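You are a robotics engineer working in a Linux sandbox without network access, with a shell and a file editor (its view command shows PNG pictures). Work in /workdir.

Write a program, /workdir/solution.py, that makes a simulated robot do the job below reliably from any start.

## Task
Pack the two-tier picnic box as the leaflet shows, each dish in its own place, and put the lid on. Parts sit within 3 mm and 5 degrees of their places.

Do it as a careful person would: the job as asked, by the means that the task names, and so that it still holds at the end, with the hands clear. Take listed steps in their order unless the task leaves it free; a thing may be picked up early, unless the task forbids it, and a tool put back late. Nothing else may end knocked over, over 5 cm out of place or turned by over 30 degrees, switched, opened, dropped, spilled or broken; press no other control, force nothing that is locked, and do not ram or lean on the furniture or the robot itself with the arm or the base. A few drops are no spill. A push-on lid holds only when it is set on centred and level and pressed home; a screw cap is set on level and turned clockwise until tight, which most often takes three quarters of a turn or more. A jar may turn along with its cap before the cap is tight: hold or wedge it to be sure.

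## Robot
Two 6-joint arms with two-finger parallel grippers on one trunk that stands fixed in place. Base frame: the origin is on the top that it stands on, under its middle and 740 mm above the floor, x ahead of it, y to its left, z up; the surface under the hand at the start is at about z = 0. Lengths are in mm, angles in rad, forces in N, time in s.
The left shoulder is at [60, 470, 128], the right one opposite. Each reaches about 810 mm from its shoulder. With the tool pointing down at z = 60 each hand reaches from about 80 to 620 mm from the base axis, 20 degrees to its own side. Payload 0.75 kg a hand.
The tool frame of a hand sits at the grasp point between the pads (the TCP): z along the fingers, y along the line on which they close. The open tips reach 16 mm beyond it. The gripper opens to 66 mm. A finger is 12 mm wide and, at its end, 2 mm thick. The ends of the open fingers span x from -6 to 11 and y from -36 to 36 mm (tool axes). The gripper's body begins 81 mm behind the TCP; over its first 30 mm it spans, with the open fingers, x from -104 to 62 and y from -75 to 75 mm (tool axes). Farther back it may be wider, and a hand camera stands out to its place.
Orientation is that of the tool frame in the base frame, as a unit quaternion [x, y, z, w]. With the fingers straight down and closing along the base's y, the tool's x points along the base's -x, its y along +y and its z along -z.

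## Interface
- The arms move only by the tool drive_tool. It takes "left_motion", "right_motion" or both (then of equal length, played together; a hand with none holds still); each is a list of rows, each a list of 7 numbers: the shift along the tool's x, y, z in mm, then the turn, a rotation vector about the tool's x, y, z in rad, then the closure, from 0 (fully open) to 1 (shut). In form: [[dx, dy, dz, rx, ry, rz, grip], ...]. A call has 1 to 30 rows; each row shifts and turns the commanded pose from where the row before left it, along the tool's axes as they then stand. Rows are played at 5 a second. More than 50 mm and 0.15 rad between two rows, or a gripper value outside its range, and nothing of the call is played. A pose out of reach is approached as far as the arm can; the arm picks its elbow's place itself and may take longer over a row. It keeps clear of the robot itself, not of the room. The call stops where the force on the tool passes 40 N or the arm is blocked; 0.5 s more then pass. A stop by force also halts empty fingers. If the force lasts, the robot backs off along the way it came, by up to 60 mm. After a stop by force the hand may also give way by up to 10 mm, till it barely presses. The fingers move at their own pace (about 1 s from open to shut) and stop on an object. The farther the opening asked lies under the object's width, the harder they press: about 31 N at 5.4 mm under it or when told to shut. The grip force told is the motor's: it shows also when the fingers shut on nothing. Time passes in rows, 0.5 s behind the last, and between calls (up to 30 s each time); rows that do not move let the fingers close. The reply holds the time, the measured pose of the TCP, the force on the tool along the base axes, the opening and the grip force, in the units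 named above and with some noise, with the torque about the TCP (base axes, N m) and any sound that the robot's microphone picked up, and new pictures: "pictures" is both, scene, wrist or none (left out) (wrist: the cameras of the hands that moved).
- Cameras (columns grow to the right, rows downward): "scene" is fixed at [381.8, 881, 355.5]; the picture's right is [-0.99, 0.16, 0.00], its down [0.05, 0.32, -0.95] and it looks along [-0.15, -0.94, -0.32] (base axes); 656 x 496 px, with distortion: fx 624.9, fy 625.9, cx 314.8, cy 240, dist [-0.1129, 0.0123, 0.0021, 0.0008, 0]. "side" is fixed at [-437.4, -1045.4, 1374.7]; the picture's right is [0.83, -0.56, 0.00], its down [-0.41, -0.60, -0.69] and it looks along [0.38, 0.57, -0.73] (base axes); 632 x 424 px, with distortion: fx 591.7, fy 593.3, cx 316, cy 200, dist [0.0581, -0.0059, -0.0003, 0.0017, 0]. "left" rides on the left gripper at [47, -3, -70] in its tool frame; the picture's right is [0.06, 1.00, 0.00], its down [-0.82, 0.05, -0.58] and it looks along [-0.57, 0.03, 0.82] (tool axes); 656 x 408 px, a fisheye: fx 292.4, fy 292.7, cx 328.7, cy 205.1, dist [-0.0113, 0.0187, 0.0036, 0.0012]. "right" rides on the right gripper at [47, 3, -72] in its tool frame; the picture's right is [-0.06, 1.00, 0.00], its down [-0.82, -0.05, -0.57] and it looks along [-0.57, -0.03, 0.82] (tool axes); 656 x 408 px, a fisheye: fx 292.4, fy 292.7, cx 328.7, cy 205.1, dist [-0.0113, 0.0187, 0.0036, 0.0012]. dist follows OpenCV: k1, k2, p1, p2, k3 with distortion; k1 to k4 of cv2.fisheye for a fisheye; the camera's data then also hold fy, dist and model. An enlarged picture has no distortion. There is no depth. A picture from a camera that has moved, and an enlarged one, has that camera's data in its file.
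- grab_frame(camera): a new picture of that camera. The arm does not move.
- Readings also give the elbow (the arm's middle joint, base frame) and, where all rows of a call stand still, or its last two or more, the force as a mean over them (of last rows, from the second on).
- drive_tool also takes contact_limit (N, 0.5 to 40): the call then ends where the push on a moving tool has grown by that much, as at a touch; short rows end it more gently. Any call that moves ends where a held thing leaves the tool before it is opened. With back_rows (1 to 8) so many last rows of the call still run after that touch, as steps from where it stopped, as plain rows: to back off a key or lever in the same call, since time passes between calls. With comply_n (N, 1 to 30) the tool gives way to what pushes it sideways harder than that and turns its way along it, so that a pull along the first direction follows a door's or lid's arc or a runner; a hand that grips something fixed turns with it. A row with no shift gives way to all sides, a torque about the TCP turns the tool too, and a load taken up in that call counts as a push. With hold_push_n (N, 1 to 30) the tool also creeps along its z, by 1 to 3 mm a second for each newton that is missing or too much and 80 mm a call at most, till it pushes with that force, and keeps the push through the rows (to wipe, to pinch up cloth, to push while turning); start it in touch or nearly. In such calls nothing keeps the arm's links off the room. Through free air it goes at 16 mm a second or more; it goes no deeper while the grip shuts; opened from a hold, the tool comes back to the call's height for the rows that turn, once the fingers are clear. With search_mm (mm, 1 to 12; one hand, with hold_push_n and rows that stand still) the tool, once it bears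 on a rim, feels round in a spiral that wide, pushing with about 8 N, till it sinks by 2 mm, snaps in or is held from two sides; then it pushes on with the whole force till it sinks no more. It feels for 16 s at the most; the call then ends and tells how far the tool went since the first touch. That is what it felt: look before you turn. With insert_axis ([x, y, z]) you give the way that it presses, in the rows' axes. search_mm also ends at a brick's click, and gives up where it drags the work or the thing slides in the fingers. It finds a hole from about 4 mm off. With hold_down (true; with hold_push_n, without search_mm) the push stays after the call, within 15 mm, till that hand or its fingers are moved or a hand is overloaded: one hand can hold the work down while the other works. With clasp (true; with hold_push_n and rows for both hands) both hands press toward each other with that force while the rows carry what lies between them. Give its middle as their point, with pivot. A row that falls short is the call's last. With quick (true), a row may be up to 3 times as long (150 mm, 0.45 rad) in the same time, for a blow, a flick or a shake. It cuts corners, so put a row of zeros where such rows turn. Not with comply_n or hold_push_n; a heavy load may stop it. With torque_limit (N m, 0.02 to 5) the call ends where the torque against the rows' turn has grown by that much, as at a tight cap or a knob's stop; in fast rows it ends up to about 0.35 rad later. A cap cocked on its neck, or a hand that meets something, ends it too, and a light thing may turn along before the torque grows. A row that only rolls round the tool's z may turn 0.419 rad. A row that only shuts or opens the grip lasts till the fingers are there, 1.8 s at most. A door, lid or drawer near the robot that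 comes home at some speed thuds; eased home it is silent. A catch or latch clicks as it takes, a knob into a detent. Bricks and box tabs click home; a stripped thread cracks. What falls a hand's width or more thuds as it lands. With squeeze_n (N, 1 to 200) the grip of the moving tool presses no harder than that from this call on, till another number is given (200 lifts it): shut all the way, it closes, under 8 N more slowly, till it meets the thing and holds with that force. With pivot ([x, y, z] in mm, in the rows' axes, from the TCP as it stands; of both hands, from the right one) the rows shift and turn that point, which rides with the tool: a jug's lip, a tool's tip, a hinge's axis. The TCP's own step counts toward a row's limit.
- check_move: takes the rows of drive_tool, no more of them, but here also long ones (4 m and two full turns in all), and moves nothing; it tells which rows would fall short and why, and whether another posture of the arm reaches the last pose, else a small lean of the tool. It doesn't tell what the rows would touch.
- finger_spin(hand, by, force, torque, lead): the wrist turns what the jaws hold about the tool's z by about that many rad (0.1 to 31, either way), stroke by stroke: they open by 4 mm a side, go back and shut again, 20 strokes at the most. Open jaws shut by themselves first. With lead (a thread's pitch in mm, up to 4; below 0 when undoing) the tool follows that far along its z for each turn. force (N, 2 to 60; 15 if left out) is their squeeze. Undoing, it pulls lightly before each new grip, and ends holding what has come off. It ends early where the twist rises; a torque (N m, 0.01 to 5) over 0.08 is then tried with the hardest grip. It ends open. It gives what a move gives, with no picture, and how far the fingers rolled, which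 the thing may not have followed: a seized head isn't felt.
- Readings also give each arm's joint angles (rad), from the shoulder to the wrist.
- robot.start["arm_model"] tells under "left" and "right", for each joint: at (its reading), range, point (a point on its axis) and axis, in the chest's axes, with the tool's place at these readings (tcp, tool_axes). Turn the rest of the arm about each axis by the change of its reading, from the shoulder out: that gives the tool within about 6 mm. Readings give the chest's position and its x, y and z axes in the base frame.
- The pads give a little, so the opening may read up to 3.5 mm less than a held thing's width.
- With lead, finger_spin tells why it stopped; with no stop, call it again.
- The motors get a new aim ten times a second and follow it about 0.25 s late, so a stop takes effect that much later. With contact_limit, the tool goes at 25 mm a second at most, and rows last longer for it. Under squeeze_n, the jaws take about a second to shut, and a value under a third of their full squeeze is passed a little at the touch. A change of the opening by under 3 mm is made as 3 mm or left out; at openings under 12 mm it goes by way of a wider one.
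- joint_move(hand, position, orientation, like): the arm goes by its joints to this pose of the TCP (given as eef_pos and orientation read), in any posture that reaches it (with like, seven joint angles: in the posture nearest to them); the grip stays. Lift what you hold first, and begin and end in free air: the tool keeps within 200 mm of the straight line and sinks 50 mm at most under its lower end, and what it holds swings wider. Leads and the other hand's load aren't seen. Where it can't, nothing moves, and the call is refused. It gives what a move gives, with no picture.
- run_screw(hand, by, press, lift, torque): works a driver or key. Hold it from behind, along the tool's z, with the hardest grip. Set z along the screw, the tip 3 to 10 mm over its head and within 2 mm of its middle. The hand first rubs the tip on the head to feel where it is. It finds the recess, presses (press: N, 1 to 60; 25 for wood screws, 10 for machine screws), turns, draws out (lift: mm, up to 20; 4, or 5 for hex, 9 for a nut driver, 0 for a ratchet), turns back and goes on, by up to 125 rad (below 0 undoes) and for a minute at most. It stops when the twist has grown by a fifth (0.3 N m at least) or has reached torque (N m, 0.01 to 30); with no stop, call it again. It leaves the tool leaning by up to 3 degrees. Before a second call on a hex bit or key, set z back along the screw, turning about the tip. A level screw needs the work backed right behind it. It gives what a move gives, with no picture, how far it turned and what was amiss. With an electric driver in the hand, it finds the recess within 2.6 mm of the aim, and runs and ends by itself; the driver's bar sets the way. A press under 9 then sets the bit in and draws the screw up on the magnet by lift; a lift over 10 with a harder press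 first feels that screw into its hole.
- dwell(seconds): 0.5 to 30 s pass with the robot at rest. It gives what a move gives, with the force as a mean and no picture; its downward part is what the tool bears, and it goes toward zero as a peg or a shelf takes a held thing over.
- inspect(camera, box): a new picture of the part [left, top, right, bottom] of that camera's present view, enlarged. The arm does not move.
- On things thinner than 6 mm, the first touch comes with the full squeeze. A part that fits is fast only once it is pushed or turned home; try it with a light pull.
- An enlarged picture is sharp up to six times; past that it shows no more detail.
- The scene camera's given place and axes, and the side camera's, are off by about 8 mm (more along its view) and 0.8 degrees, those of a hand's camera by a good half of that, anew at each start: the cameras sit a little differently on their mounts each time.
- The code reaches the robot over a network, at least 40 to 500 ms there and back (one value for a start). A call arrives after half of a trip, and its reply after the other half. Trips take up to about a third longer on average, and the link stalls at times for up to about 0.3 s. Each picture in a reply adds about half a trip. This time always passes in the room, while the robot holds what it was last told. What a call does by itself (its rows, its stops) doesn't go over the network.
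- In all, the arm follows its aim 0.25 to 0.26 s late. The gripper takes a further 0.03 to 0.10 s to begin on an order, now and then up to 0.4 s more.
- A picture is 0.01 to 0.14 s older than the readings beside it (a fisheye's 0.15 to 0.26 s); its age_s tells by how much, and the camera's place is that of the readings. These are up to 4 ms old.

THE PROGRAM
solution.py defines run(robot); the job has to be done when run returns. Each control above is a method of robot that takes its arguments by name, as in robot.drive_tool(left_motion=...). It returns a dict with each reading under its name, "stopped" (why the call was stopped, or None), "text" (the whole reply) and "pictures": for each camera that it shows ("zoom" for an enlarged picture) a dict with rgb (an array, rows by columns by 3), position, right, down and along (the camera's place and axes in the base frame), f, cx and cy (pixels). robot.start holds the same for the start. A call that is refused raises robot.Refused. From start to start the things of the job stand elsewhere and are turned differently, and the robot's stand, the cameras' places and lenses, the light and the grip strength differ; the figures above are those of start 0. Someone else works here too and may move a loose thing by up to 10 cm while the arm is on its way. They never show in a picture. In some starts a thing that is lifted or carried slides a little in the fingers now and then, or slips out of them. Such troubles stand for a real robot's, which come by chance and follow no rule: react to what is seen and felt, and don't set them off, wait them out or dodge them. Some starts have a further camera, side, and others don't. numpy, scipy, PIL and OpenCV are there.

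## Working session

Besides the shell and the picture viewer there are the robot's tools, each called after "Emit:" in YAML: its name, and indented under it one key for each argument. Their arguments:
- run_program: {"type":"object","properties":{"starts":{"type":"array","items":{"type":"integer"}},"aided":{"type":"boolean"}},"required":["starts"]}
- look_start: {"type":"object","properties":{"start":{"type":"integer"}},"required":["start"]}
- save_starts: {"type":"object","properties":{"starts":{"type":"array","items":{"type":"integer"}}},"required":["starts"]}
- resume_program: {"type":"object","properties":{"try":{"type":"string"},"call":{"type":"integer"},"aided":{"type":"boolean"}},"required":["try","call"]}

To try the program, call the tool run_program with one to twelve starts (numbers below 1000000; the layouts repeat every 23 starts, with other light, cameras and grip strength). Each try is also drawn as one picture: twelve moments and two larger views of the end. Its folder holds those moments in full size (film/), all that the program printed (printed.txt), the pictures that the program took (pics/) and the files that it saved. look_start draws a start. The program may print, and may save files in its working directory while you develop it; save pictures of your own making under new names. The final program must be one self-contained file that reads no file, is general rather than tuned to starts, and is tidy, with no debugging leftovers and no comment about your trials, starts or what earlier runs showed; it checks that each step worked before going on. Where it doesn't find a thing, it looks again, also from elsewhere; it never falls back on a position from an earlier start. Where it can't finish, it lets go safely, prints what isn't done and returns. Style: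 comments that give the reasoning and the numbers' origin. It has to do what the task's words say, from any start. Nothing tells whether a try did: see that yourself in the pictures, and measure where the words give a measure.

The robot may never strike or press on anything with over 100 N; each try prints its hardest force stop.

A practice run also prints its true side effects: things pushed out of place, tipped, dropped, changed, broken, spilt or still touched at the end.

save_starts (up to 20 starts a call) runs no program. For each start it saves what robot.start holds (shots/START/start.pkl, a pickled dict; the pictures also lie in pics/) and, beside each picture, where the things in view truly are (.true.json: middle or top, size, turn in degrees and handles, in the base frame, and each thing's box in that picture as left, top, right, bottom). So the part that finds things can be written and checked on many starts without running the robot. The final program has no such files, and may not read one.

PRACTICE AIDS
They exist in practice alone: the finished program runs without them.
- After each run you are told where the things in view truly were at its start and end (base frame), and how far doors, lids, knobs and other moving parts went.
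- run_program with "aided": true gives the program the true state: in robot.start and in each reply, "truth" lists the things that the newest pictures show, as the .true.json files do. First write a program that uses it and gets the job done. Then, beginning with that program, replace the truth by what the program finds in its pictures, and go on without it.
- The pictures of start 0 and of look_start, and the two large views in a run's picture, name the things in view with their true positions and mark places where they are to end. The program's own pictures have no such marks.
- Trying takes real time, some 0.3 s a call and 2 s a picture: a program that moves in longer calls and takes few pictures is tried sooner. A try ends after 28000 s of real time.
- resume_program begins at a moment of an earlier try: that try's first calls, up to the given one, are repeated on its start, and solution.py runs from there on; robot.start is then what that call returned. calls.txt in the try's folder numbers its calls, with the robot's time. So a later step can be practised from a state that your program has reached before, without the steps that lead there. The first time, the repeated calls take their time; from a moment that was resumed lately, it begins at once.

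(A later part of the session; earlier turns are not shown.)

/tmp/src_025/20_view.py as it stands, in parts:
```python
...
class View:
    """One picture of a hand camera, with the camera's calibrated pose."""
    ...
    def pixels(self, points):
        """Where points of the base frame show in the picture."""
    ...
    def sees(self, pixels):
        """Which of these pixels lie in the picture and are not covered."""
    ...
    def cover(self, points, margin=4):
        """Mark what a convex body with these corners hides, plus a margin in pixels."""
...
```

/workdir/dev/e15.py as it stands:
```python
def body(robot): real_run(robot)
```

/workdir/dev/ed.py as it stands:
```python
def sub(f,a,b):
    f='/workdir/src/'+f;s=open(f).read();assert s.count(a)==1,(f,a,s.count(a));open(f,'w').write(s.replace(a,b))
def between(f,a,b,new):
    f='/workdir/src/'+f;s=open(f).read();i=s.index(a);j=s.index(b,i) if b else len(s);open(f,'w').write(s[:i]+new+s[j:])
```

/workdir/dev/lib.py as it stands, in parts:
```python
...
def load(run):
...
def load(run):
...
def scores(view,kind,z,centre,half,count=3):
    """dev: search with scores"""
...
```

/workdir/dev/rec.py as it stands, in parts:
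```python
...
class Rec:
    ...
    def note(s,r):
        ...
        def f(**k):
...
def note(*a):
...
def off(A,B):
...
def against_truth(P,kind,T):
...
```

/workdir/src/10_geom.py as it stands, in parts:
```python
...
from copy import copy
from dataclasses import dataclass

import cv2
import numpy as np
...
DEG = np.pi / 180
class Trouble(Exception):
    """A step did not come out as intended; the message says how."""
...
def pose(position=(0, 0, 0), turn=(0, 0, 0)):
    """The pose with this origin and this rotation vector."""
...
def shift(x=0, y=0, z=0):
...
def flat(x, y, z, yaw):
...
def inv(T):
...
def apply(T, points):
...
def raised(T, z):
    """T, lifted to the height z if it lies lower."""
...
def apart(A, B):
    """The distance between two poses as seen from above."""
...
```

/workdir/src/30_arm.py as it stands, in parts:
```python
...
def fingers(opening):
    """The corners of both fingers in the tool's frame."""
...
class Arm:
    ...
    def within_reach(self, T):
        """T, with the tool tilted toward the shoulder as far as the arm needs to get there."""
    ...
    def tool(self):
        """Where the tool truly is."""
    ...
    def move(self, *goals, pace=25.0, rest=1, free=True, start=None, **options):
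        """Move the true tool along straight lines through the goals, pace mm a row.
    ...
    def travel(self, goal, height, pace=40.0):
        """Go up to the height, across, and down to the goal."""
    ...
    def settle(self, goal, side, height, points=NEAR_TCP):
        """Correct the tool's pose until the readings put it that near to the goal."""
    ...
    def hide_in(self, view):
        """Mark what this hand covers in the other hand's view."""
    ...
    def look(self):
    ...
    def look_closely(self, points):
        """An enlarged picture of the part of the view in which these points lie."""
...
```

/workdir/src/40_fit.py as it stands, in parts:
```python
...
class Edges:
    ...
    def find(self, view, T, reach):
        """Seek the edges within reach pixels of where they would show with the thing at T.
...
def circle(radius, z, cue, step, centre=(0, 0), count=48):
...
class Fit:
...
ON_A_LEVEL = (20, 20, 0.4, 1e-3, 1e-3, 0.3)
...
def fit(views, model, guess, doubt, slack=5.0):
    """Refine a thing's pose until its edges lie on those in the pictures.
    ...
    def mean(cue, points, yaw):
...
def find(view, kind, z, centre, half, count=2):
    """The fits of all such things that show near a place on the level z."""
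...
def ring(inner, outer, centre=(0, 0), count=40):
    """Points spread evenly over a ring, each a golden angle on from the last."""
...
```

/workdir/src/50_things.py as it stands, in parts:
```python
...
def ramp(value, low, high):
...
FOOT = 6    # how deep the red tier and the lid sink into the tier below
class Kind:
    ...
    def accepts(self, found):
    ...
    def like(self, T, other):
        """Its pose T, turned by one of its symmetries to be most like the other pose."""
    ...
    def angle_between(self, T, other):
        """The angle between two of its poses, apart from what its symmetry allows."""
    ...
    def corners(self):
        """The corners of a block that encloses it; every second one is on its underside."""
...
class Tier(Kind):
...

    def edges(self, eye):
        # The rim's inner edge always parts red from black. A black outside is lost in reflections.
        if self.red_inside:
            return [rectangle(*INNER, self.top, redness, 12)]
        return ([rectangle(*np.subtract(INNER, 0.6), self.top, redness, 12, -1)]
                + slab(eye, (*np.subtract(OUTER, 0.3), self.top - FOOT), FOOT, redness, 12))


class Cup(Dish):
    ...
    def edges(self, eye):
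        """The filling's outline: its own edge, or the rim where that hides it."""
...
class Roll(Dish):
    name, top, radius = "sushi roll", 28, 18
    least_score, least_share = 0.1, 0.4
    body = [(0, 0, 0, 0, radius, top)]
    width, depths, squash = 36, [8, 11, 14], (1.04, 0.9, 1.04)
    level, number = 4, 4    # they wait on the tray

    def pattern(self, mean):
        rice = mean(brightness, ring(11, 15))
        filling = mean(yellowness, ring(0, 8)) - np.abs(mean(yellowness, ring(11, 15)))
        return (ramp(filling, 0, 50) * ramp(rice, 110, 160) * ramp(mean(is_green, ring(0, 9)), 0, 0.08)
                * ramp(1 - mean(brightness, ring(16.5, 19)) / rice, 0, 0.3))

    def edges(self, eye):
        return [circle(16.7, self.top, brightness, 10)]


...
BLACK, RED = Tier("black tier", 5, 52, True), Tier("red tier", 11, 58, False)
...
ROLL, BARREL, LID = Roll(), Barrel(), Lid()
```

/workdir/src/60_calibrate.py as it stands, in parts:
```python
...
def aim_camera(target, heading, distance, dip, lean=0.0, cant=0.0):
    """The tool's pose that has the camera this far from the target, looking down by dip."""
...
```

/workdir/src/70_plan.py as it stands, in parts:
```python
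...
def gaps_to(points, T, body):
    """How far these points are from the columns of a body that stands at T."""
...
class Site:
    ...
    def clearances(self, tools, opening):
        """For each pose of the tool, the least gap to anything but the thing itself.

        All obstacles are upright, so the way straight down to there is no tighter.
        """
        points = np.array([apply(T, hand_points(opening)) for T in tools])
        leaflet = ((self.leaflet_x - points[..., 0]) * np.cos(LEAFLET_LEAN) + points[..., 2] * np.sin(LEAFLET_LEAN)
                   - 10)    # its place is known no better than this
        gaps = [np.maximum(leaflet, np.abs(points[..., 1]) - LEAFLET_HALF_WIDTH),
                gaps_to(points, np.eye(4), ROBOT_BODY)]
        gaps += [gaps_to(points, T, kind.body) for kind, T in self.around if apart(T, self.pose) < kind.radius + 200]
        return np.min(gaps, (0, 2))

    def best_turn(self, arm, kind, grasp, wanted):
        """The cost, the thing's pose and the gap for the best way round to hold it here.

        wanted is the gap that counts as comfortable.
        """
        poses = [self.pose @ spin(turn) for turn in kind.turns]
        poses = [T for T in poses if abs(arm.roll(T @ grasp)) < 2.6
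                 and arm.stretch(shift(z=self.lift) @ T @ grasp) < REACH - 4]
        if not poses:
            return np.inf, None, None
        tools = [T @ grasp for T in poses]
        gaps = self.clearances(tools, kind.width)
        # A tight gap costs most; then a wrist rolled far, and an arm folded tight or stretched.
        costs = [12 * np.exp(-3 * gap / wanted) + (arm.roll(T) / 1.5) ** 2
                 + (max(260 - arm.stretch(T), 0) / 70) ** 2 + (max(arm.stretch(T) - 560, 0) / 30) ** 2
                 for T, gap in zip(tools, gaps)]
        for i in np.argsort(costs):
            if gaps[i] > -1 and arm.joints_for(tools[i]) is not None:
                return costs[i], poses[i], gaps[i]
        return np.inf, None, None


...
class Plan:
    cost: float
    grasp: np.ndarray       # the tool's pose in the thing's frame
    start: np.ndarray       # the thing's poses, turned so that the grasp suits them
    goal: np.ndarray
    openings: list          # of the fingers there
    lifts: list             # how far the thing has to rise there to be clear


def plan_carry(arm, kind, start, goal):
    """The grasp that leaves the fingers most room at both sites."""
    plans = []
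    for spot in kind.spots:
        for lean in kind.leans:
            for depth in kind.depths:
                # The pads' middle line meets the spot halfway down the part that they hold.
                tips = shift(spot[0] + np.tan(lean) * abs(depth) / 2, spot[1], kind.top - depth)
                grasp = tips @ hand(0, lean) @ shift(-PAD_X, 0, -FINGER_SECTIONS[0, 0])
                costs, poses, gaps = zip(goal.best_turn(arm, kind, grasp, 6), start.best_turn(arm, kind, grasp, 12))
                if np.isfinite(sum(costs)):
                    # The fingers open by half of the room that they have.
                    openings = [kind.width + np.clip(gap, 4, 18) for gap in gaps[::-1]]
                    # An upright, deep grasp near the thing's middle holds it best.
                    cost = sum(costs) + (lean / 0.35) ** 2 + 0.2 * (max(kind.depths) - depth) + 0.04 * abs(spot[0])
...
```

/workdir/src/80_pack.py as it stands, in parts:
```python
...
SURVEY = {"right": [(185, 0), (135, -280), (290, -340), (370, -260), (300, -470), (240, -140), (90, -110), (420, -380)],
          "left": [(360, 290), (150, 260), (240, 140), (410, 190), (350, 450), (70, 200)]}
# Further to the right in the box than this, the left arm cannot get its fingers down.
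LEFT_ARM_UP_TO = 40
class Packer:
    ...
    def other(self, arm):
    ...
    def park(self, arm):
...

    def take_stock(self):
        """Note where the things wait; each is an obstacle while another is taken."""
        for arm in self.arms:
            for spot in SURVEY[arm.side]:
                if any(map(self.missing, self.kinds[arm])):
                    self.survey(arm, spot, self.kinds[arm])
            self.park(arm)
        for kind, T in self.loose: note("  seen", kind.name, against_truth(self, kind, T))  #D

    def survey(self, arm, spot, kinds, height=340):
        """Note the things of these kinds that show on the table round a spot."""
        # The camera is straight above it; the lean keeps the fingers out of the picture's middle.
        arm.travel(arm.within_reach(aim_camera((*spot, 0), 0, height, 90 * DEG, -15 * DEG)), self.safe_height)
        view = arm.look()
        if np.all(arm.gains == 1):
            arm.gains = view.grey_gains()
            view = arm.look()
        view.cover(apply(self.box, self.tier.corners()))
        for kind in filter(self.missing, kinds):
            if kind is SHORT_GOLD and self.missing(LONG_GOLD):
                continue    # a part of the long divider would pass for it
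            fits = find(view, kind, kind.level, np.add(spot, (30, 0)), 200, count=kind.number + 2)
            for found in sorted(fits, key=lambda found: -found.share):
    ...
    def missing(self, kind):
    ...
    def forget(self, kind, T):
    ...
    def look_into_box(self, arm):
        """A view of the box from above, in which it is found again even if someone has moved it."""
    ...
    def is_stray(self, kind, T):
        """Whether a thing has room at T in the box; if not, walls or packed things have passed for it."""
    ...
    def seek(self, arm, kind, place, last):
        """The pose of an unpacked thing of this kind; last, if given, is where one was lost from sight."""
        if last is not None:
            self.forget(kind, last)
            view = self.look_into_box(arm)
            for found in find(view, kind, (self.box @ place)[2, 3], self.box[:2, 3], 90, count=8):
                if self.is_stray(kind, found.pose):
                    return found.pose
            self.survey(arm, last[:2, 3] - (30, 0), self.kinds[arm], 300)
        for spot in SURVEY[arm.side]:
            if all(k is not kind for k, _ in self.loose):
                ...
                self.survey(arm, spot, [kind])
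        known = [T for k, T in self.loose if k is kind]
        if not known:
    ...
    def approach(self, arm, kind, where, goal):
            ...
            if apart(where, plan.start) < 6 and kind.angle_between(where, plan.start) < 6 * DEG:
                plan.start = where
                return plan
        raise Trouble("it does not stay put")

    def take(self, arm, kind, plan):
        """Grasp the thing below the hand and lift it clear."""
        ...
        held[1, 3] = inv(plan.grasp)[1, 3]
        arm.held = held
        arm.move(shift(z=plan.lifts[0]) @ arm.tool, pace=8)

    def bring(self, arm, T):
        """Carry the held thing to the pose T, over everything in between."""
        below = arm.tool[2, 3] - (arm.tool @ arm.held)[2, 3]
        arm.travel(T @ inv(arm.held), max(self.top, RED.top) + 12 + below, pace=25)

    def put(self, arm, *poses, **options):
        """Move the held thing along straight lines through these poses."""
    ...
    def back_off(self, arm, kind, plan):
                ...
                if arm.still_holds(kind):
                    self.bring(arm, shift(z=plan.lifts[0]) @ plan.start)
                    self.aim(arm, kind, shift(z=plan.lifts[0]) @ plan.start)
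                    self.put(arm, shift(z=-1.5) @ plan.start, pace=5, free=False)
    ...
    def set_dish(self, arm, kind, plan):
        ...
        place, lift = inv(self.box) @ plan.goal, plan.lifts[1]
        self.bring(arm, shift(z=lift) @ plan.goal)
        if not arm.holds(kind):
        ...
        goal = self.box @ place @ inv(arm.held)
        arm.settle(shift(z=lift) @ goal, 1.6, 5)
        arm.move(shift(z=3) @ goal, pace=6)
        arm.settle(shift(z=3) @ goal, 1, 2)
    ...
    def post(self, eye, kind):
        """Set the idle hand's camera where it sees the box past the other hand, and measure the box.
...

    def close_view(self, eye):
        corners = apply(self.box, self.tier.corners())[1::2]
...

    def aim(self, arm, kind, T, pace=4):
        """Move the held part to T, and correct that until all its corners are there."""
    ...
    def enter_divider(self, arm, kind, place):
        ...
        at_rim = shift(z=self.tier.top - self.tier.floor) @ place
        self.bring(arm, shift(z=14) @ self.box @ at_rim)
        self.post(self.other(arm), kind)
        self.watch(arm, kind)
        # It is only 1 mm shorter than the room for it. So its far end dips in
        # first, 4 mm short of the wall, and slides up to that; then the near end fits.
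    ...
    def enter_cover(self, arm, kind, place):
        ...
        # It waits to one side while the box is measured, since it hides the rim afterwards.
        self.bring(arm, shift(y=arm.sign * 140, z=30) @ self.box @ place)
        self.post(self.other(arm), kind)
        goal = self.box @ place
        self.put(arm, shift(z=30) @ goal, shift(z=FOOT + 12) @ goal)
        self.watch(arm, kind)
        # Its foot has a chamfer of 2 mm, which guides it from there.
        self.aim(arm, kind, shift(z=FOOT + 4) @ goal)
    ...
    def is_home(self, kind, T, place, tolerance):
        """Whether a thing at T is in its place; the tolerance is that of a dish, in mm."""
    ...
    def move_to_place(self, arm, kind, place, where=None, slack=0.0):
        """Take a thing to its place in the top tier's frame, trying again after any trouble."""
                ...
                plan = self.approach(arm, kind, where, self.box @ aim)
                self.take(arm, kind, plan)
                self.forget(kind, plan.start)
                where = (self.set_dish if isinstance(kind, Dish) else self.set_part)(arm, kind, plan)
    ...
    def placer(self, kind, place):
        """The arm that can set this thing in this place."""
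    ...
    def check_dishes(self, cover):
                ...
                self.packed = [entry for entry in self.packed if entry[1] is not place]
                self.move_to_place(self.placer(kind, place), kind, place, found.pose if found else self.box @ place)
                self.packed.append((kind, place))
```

View /workdir/v/b.png

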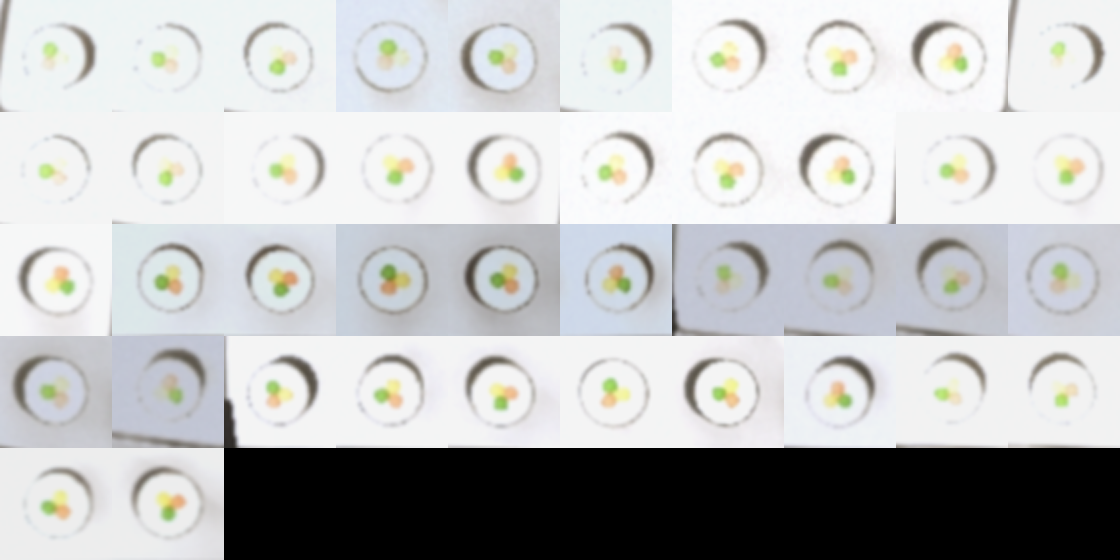

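```bash
cd /workdir && cat > dev/t52.py <<'EOF'
exec(open('dev/lib.py').read())
S=[]
for n,d,R in pickle.load(open('/tmp/rollviews.pkl','rb')):
    w=View.__new__(View);w.__dict__.update(d);w.cues={};w.cover(apply(flat(340,0,0,-np.pi/2),BLACK.corners()));S.append((n,w,R))
old=Roll.pattern
def p1(self,mean):
    rice = mean(brightness, ring(11, 15))
    filling = mean(yellowness, ring(0, 8)) - np.abs(mean(yellowness, ring(11, 15)))
    return (ramp(filling, 0, 40) * ramp(rice, 110, 160) * ramp(mean(is_green, ring(0, 9)), 0, 0.06)
            * ramp(1 - mean(brightness, ring(16.5, 19)) / rice, -0.15, 0.3))
def p2(self,mean):
    rice = mean(brightness, ring(11, 15))
    filling = mean(yellowness, ring(0, 8)) - mean(yellowness, ring(11, 15))
    return (ramp(filling, 0, 40) * ramp(rice, 110, 160) * ramp(mean(is_green, ring(0, 9)), 0, 0.06)*ramp(mean(saturation,ring(11,15)),0.25,0.15)
            * ramp(1 - mean(brightness, ring(16.5, 19)) / rice, -0.15, 0.3))
for P in(old,p1,p2):
    Roll.pattern=P;tr=[];fa=[];E=[]
    for n,w,R in S:
        c=w.pose[:2,3]+(30,0);G=scores(w,ROLL,4,c,200,8)
        got=set()
        for s,g in G:
            i=int(np.argmin([apart(g,T) for T in R]));f=fit([w],ROLL.edges,g,ON_A_LEVEL)
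            if apart(g,R[i])<12: tr.append((s,ROLL.accepts(f),apart(f.pose,R[i]),apart(R[i],w.pose)));got.add(i)
            else: fa.append((s,ROLL.accepts(f),n,g[:2,3].round()))
        for i,T in enumerate(R):
            if i not in got and np.abs(T[:2,3]-c).max()<195 and w.sees(w.pixels(apply(T,np.c_[ring(0,18),np.full(40,28)]))).all(): tr.append((0,False,0,apart(T,w.pose)))
    tr=np.array(tr,float);print(P.__name__,len(tr),'score pct',np.percentile(tr[:,0],[0,2,5,10,25,50]),'found',((tr[:,0]>0.1)&(tr[:,1]>0)).sum(),'rejected by fit',((tr[:,0]>0.1)&(tr[:,1]==0)).sum(),'max err',tr[tr[:,1]>0,2].max())
    print('  false',sorted(fa,key=lambda x:-x[0])[:8])
    print(tr[(tr[:,0]<=0.1)|(tr[:,1]==0)].T)
EOF
python3 dev/t52.py
```

```text
pattern 111 score pct [0.02 0.04 0.06 0.1  0.2  0.37] found 96 rejected by fit 2 max err 4.136073752138062
  false [(0.04, np.False_, '028_start15', array([144.,  34.])), (0.03, np.False_, '023_start12', array([120.,  63.])), (0.03, np.False_, '023_start12', array([128.,  95.])), (0.03, np.False_, '024_start12', array([118.,  64.])), (0.03, np.False_, '024_start12', array([128.,  96.])), (0.02, np.False_, '023_start3', array([132.,  72.])), (0.02, np.False_, '024_start3', array([133.,  71.])), (0.02, np.False_, '025_start14', array([88., 60.]))]
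[[  0.02   0.18   0.1    0.07   0.06   0.3    0.1    0.04   0.06   0.09   0.06   0.04   0.07   0.05   0.03]
 [  0.     0.     1.     0.     0.     0.     1.     1.     1.     1.     1.     1.     1.     1.     1.  ]
 [  2.52   2.43   3.18   2.63   2.93   0.58   1.71   1.46   0.82   1.21   0.67   0.92   0.52   2.12   0.41]
 [178.16 140.28 177.54 124.28 139.26 146.87  36.24 116.14  29.31  90.37  65.77  93.57  26.82  96.44  93.26]]
p1 113 score pct [0.02 0.05 0.1  0.16 0.36 0.55] found 102 rejected by fit 4 max err 4.136073752138062
  false [(0.16, np.False_, '028_start21', array([94., 62.])), (0.14, np.False_, '023_start12', array([116.,  71.])), (0.13, np.False_, '024_start12', array([116.,  64.])), (0.13, np.False_, '024_start3', array([129., -38.])), (0.11, np.False_, '028_start21', array([106.,  86.])), (0.1, np.False_, '023_start12', array([120., -63.])), (0.1, False, '023_start3', array([128., -39.])), (0.1, np.False_, '028_start15', array([148.,   4.]))]
[[  0.05   0.33   0.2    0.16   0.5    0.1    0.02   0.03   0.08   0.1    0.05]
 [  0.     0.     0.     0.     0.     1.     1.     1.     1.     1.     1.  ]
 [  2.52   2.43   2.63   2.93   0.58   1.46   2.16   1.64   0.92   2.12   0.41]
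 [178.16 140.28 124.28 139.26 146.87 116.14 234.88 235.01  93.57  96.44  93.26]]
p2 113 score pct [0.02 0.05 0.18 0.32 0.5  0.68] found 105 rejected by fit 4 max err 4.136073752138062
  false [(0.11, np.False_, '028_start21', array([106.,  86.])), (0.1, np.False_, '023_start12', array([116.,  73.])), (0.1, np.False_, '023_start12', array([120., -63.])), (0.09, np.False_, '023_start12', array([126.,  97.])), (0.09, np.False_, '023_start12', array([130., 105.])), (0.09, np.False_, '024_start12', array([126.,  96.])), (0.08, np.False_, '028_start15', array([144.,  80.])), (0.08, np.False_, '028_start21', array([94., 64.]))]
[[  0.05   0.34   0.2    0.16   0.5    0.02   0.03   0.05]
 [  0.     0.     0.     0.     0.     1.     1.     1.  ]
 [  2.52   2.43   2.63   2.93   0.58   2.16   1.64   0.41]
 [178.16 140.28 124.28 139.26 146.87 234.88 235.01  93.26]]
```

```bash
cd /workdir && cp -r src /tmp/src_028 && cat > /tmp/e.py <<'EOF'
exec(open('/workdir/dev/ed.py').read())
sub('10_geom.py','from dataclasses import dataclass\n','from dataclasses import dataclass\nfrom itertools import product\n')
# roll
sub('50_things.py','least_score, least_share = 0.1, 0.4','least_score, least_share = 0.06, 0.4')
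between('50_things.py','        rice = mean(brightness, ring(11, 15))\n        filling','    def edges(self, eye):\n        return [circle(16.7','''        rice = mean(brightness, ring(11, 15))
        white = ramp(rice, 110, 160) * ramp(mean(saturation, ring(11, 15)), 0.25, 0.15)
        filling = (ramp(mean(yellowness, ring(0, 8)) - mean(yellowness, ring(11, 15)), 0, 40)
                   * ramp(mean(is_green, ring(0, 9)), 0, 0.06))
        # From above, the thin nori is nearly lost in the glare of rice and tray, so it counts little.
        return white * filling * ramp(1 - mean(brightness, ring(16.5, 19)) / rice, -0.15, 0.3)

''')
# survey
sub('80_pack.py','''# Further to the right''','''# Heading (toward the other arm), distance, dip and lean of the views of a spot. The first is from
# straight above, with the fingers out of the way; the others are for looking again.
SURVEY_VIEWS = [(0, 340, 90, -15), (50, 270, 75, -5), (-30, 270, 70, 0)]
# Further to the right''')
between('80_pack.py','    def take_stock(self):','        view = arm.look()\n        if np.all(arm.gains','''    def take_stock(self):
        """Note where the things wait; each is an obstacle while another is taken."""
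        for arm in self.arms:
            self.look_for(arm, self.kinds[arm])
        for kind, T in self.loose: note("  seen", kind.name, against_truth(self, kind, T))  #D

    def look_for(self, arm, kinds, first=()):
        """Survey the table, beginning with the given spots, until no thing of these kinds is missing."""
        for sight, spot in [*product(SURVEY_VIEWS, first), *product(SURVEY_VIEWS, SURVEY[arm.side])]:
            if any(map(self.missing, kinds)):
                self.park(self.other(arm))
                with suppress(Trouble):     # some views are out of reach
                    self.survey(arm, kinds, spot, *sight)

    def survey(self, arm, kinds, spot, heading, distance, dip, lean):
        """Note the things of these kinds that show on the table round a spot."""
        T = aim_camera((*spot, 0), -arm.sign * heading * DEG, distance, dip * DEG, lean * DEG)
        arm.travel(arm.within_reach(raised(T, self.safe_height)), self.safe_height)
''')
sub('80_pack.py','np.add(spot, (30, 0)), 200, count','np.add(spot, (30, 0)), 220, count')
between('80_pack.py','        if last is not None:\n            self.forget','        known = [T','''        if last is not None:
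            self.forget(kind, last)
            view = self.look_into_box(arm)
            for found in find(view, kind, (self.box @ place)[2, 3], self.box[:2, 3], 90, count=8):
                if self.is_stray(kind, found.pose):
                    return found.pose
        self.look_for(arm, [kind], [] if last is None else [last[:2, 3] - (30, 0)])
''')
# early return
sub('80_pack.py','''                self.take(arm, kind, plan)
''','''                if isinstance(kind, Dish) and self.is_home(kind, plan.start, place, tolerance):
                    return plan.start
                self.take(arm, kind, plan)
''')
sub('80_pack.py','''                self.move_to_place(self.placer(kind, place), kind, place, found.pose if found else self.box @ place)
''','''                # The hand that would take it has a close look first.
                self.move_to_place(self.placer(kind, place), kind, place, found.pose if found else self.box @ place, 0.8)
''')
# swing
sub('80_pack.py','''        arm.held = held
        arm.move(shift(z=plan.lifts[0]) @ arm.tool, pace=8)

    def bring(self, arm, T):
        """Carry the held thing to the pose T, over everything in between."""
        below = arm.tool[2, 3] - (arm.tool @ arm.held)[2, 3]
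        arm.travel(T @ inv(arm.held), max(self.top, RED.top) + 12 + below, pace=25)
''','''        arm.held, plan.grasp = held, inv(held)
        arm.move(shift(z=plan.lifts[0]) @ arm.tool, pace=8)

    def carry_height(self, kind):
        """Where a held thing clears everything, even if it has swung by 0.4 rad in the fingers."""
        return max(self.top, RED.top) + 6 + 0.4 * kind.corners()[:, 0].max()

    def bring(self, arm, kind, T):
        """Carry the held thing to the pose T, over everything in between."""
        below = arm.tool[2, 3] - (arm.tool @ arm.held)[2, 3]
        arm.travel(T @ inv(arm.held), self.carry_height(kind) + below, pace=25)
''')
sub('80_pack.py','''                    self.bring(arm, shift(z=plan.lifts[0]) @ plan.start)
''','''                    # The hand goes back to where it took it, which also undoes a swing.
                    arm.held = inv(plan.grasp)
                    self.bring(arm, kind, shift(z=plan.lifts[0]) @ plan.start)
''')
sub('80_pack.py','self.bring(arm, shift(z=lift) @ plan.goal)','self.bring(arm, kind, shift(z=lift) @ plan.goal)')
between('80_pack.py','    def close_view(self, eye):','    def aim(self','''    def close_view(self, eye, above=70):
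        """An enlarged picture of the box's rim and of what is up to so far above it."""
        corners = apply(self.box, self.tier.corners())[1::2]
        view = eye.look_closely(np.vstack([corners - (0, 0, 15), corners + (0, 0, above)]))
        self.other(eye).hide_in(view)
        return view

    def watch(self, arm, kind):
        """Have the other hand's camera tell how the part lies in the fingers; returns its pose."""
        guess = arm.tool @ arm.held
        view = self.close_view(self.other(arm), max(guess[2, 3] + kind.top + 15 - self.rim, 70))
        found = fit([view], kind.edges, guess, kind.play, slack=8)
        if found.share < 0.75:
            # It may have swung about the line on which the fingers close.
            swung = [arm.tool @ pose(turn=(0, swing * DEG, 0)) @ arm.held for swing in (-24, -16, -8, 8, 16, 24)]
            found = max([found] + [fit([view], kind.edges, T, kind.play, slack=8) for T in swung],
                        key=lambda found: found.count)
        note("    watch", found.count, round(found.share, 2), "vs guess", off(guess, found.pose), "in box", off(self.box, found.pose), against_truth(self, kind, found.pose))  #D
        if found.count < 30 or found.share < 0.4 or kind.angle_between(found.pose, guess) > 14 * DEG:
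            raise Trouble("it does not lie in the fingers as it should")
        arm.held = inv(arm.tool) @ found.pose
        return found.pose

''')
sub('80_pack.py','''        self.bring(arm, shift(z=14) @ self.box @ at_rim)
        self.post(self.other(arm), kind)
        self.watch(arm, kind)
''','''        self.bring(arm, kind, raised(self.box @ place, self.carry_height(kind)))
        self.post(self.other(arm), kind)
        self.watch(arm, kind)
        self.put(arm, shift(z=14) @ self.box @ at_rim, pace=10)
        self.watch(arm, kind)
''')
sub('80_pack.py','''        self.bring(arm, shift(y=arm.sign * 140, z=30) @ self.box @ place)
        self.post(self.other(arm), kind)
        goal = self.box @ place
        self.put(arm, shift(z=30) @ goal, shift(z=FOOT + 12) @ goal)
        self.watch(arm, kind)
''','''        self.bring(arm, kind, shift(y=arm.sign * 140) @ raised(self.box @ place, self.carry_height(kind)))
        self.post(self.other(arm), kind)
        goal = self.box @ place
        for T in raised(goal, self.carry_height(kind)), shift(z=FOOT + 12) @ goal:
            self.put(arm, T, pace=20)
            self.watch(arm, kind)
''')
# soft neighbours
between('70_plan.py','        gaps += [gaps_to(points, T, kind.body)','    def best_turn','''        near = [(kind, gaps_to(points, T, kind.body)) for kind, T in self.around
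                if apart(T, self.pose) < kind.radius + 200]
        # If need be, a finger wedges in beside a dish and pushes that aside by a centimetre.
        firm = gaps + [gap + 10 * isinstance(kind, Dish) for kind, gap in near]
        return np.min(gaps + [gap for _, gap in near], (0, 2)), np.min(firm, (0, 2)) > -1

''')
sub('70_plan.py','the least gap to anything but the thing itself.','the least gap to anything but the thing itself, and whether it will do.')
sub('70_plan.py','gaps = self.clearances(tools, kind.width)','gaps, will_do = self.clearances(tools, kind.width)')
sub('70_plan.py','if gaps[i] > -1 and arm','if will_do[i] and arm')
sub('70_plan.py','''                    openings = [kind.width + np.clip(gap, 4, 18) for gap in gaps[::-1]]''','''                    openings = [kind.width + np.clip(gap, 4 if gap > -1 else 0, 18) for gap in gaps[::-1]]''')
EOF
python3 /tmp/e.py && ./build.sh dev/rec.py dev/e15.py && grep -n "bring(" src/*.py && dev/n.sh 028_start37 0 99999 | grep -n -B6 -A3 TROUBLE | head -70
```

```text
1737 solution.py
src/80_pack.py:216:    def bring(self, arm, kind, T):
src/80_pack.py:240:                    self.bring(arm, kind, shift(z=plan.lifts[0]) @ plan.start)
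src/80_pack.py:257:        self.bring(arm, kind, shift(z=lift) @ plan.goal)
src/80_pack.py:321:        self.bring(arm, kind, raised(self.box @ place, self.carry_height(kind)))
src/80_pack.py:348:        self.bring(arm, kind, shift(y=arm.sign * 140) @ raised(self.box @ place, self.carry_height(kind)))
338-[614,v113] result [-1.3 -1. 1.3 -1.2 1.5 -1.5]
339-[616,v113] plan rice barrel 8.6 (0, 0, 14, ([3.8, 3.3])) -1 0
340-[618,v114] box 240 0.86 [-0.3 0.5 -0.4 0.2 0.6 0.]
341-[618,v114] sight 43 0.8 err[0.3 -0.1 0.5 0.]
342-[621,v114] at grasp [0.8 1.2]
343-[622,v114] width 30.0 4.2
344:[623,v114] TROUBLE the right arm was stopped: stopped in row 9 (right hand): the held thing left the tool; the commanded pose is now the measured one
345-[629,v115] box from above 249 1.0 [0.7 -2.3 0.4 -1.7 -1.7 -0.1]
346:[630,v115] TROUBLE the right arm has no grasp that takes it to its place
347-[632,v116] box from above 247 1.0 [-0.1 0. -0.1 -0. -0. -0.]
348:[633,v116] TROUBLE the right arm has no grasp that takes it to its place
349-[635,v117] box from above 245 1.0 [-0.1 -0.1 -0.1 -0. 0. 0.]
350:[636,v117] TROUBLE the right arm has no grasp that takes it to its place
351-[638,v118] box from above 245 1.0 [0.3 0. 0.2 0. 0. -0.]
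352:[639,v118] TROUBLE the right arm has no grasp that takes it to its place
353-[641,v119] box from above 242 1.0 [-0.1 0.1 -0.1 -0. -0. -0.]
354:[642,v119] TROUBLE the right arm has no grasp that takes it to its place
355-[644,v120] box from above 243 1.0 [0.2 -0. -0.1 0. -0. 0.]
356:[645,v120] TROUBLE the right arm has no grasp that takes it to its place
357-[647,v121] box from above 242 1.0 [-0.4 -0.1 0.2 0. 0. 0.]
358:[648,v121] TROUBLE the right arm has no grasp that takes it to its place
```

```bash
cd /workdir && cat > /tmp/e.py <<'EOF'
exec(open('/workdir/dev/ed.py').read())
sub('70_plan.py','''    lifts: list             # how far the thing has to rise there to be clear
''','''    lifts: list             # how far the thing has to rise there to be clear
    is_nudge: bool = False  # a dish that is nearly in its place is not lifted out
''')
sub('80_pack.py','''                plan.start = where
                return plan
''','''                plan.start = where
                if isinstance(kind, Dish) and apart(where, goal) < 5 and kind.angle_between(where, goal) < 10 * DEG:
                    plan.goal, plan.openings[1], plan.is_nudge = kind.like(goal, where), plan.openings[0], True
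                return plan
''')
sub('80_pack.py','''        arm.move(shift(z=plan.lifts[0]) @ arm.tool, pace=8)
''','''        arm.move(shift(z=4 if plan.is_nudge else plan.lifts[0]) @ arm.tool, pace=8)
''')
sub('80_pack.py','''        self.bring(arm, kind, shift(z=lift) @ plan.goal)
        if not arm.holds''','''        if not plan.is_nudge:
            self.bring(arm, kind, shift(z=lift) @ plan.goal)
        if not arm.holds''')
sub('80_pack.py','''        arm.settle(shift(z=lift) @ goal, 1.6, 5)
''','''        if not plan.is_nudge:
            arm.settle(shift(z=lift) @ goal, 1.6, 5)
''')
EOF
python3 /tmp/e.py && ./build.sh dev/rec.py dev/e15.py && sed -n 255,285p src/80_pack.py
```

```text
1742 solution.py

    def set_dish(self, arm, kind, plan):
        """Set the held dish down; returns where it is seen to stand."""
        place, lift = inv(self.box) @ plan.goal, plan.lifts[1]
        if not plan.is_nudge:
            self.bring(arm, kind, shift(z=lift) @ plan.goal)
        if not arm.holds(kind):
            raise Trouble("it has left the fingers")
        view = arm.look()
        # The fingers hide nothing of what is between them.
        found = fit([view.uncovered()], kind.held_edges, arm.tool @ arm.held, kind.play)
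        note("    in hand", found.count, round(found.share, 2), off(arm.tool @ arm.held, found.pose), against_truth(self, kind, found.pose))  #D
        arm.held = inv(arm.tool) @ found.pose
        view.cover(apply(found.pose, kind.corners()))
        self.box = self.refit_box(view)
        goal = self.box @ place @ inv(arm.held)
        if not plan.is_nudge:
            arm.settle(shift(z=lift) @ goal, 1.6, 5)
        arm.move(shift(z=3) @ goal, pace=6)
        arm.settle(shift(z=3) @ goal, 1, 2)
        arm.move(shift(z=-1.5) @ goal, pace=2, free=False)
        note("    down", off(self.box @ place, arm.tool @ arm.held))  #D
        self.let_go(arm, plan.openings[1], lift)
        return self.sight(arm, kind, self.box @ place)

    # -- parts that fit closely ---------------------------------------------------

    def post(self, eye, kind):
        """Set the idle hand's camera where it sees the box past the other hand, and measure the box.

        The camera then stays still, so its errors drop out of what it tells of a part against the box.
```

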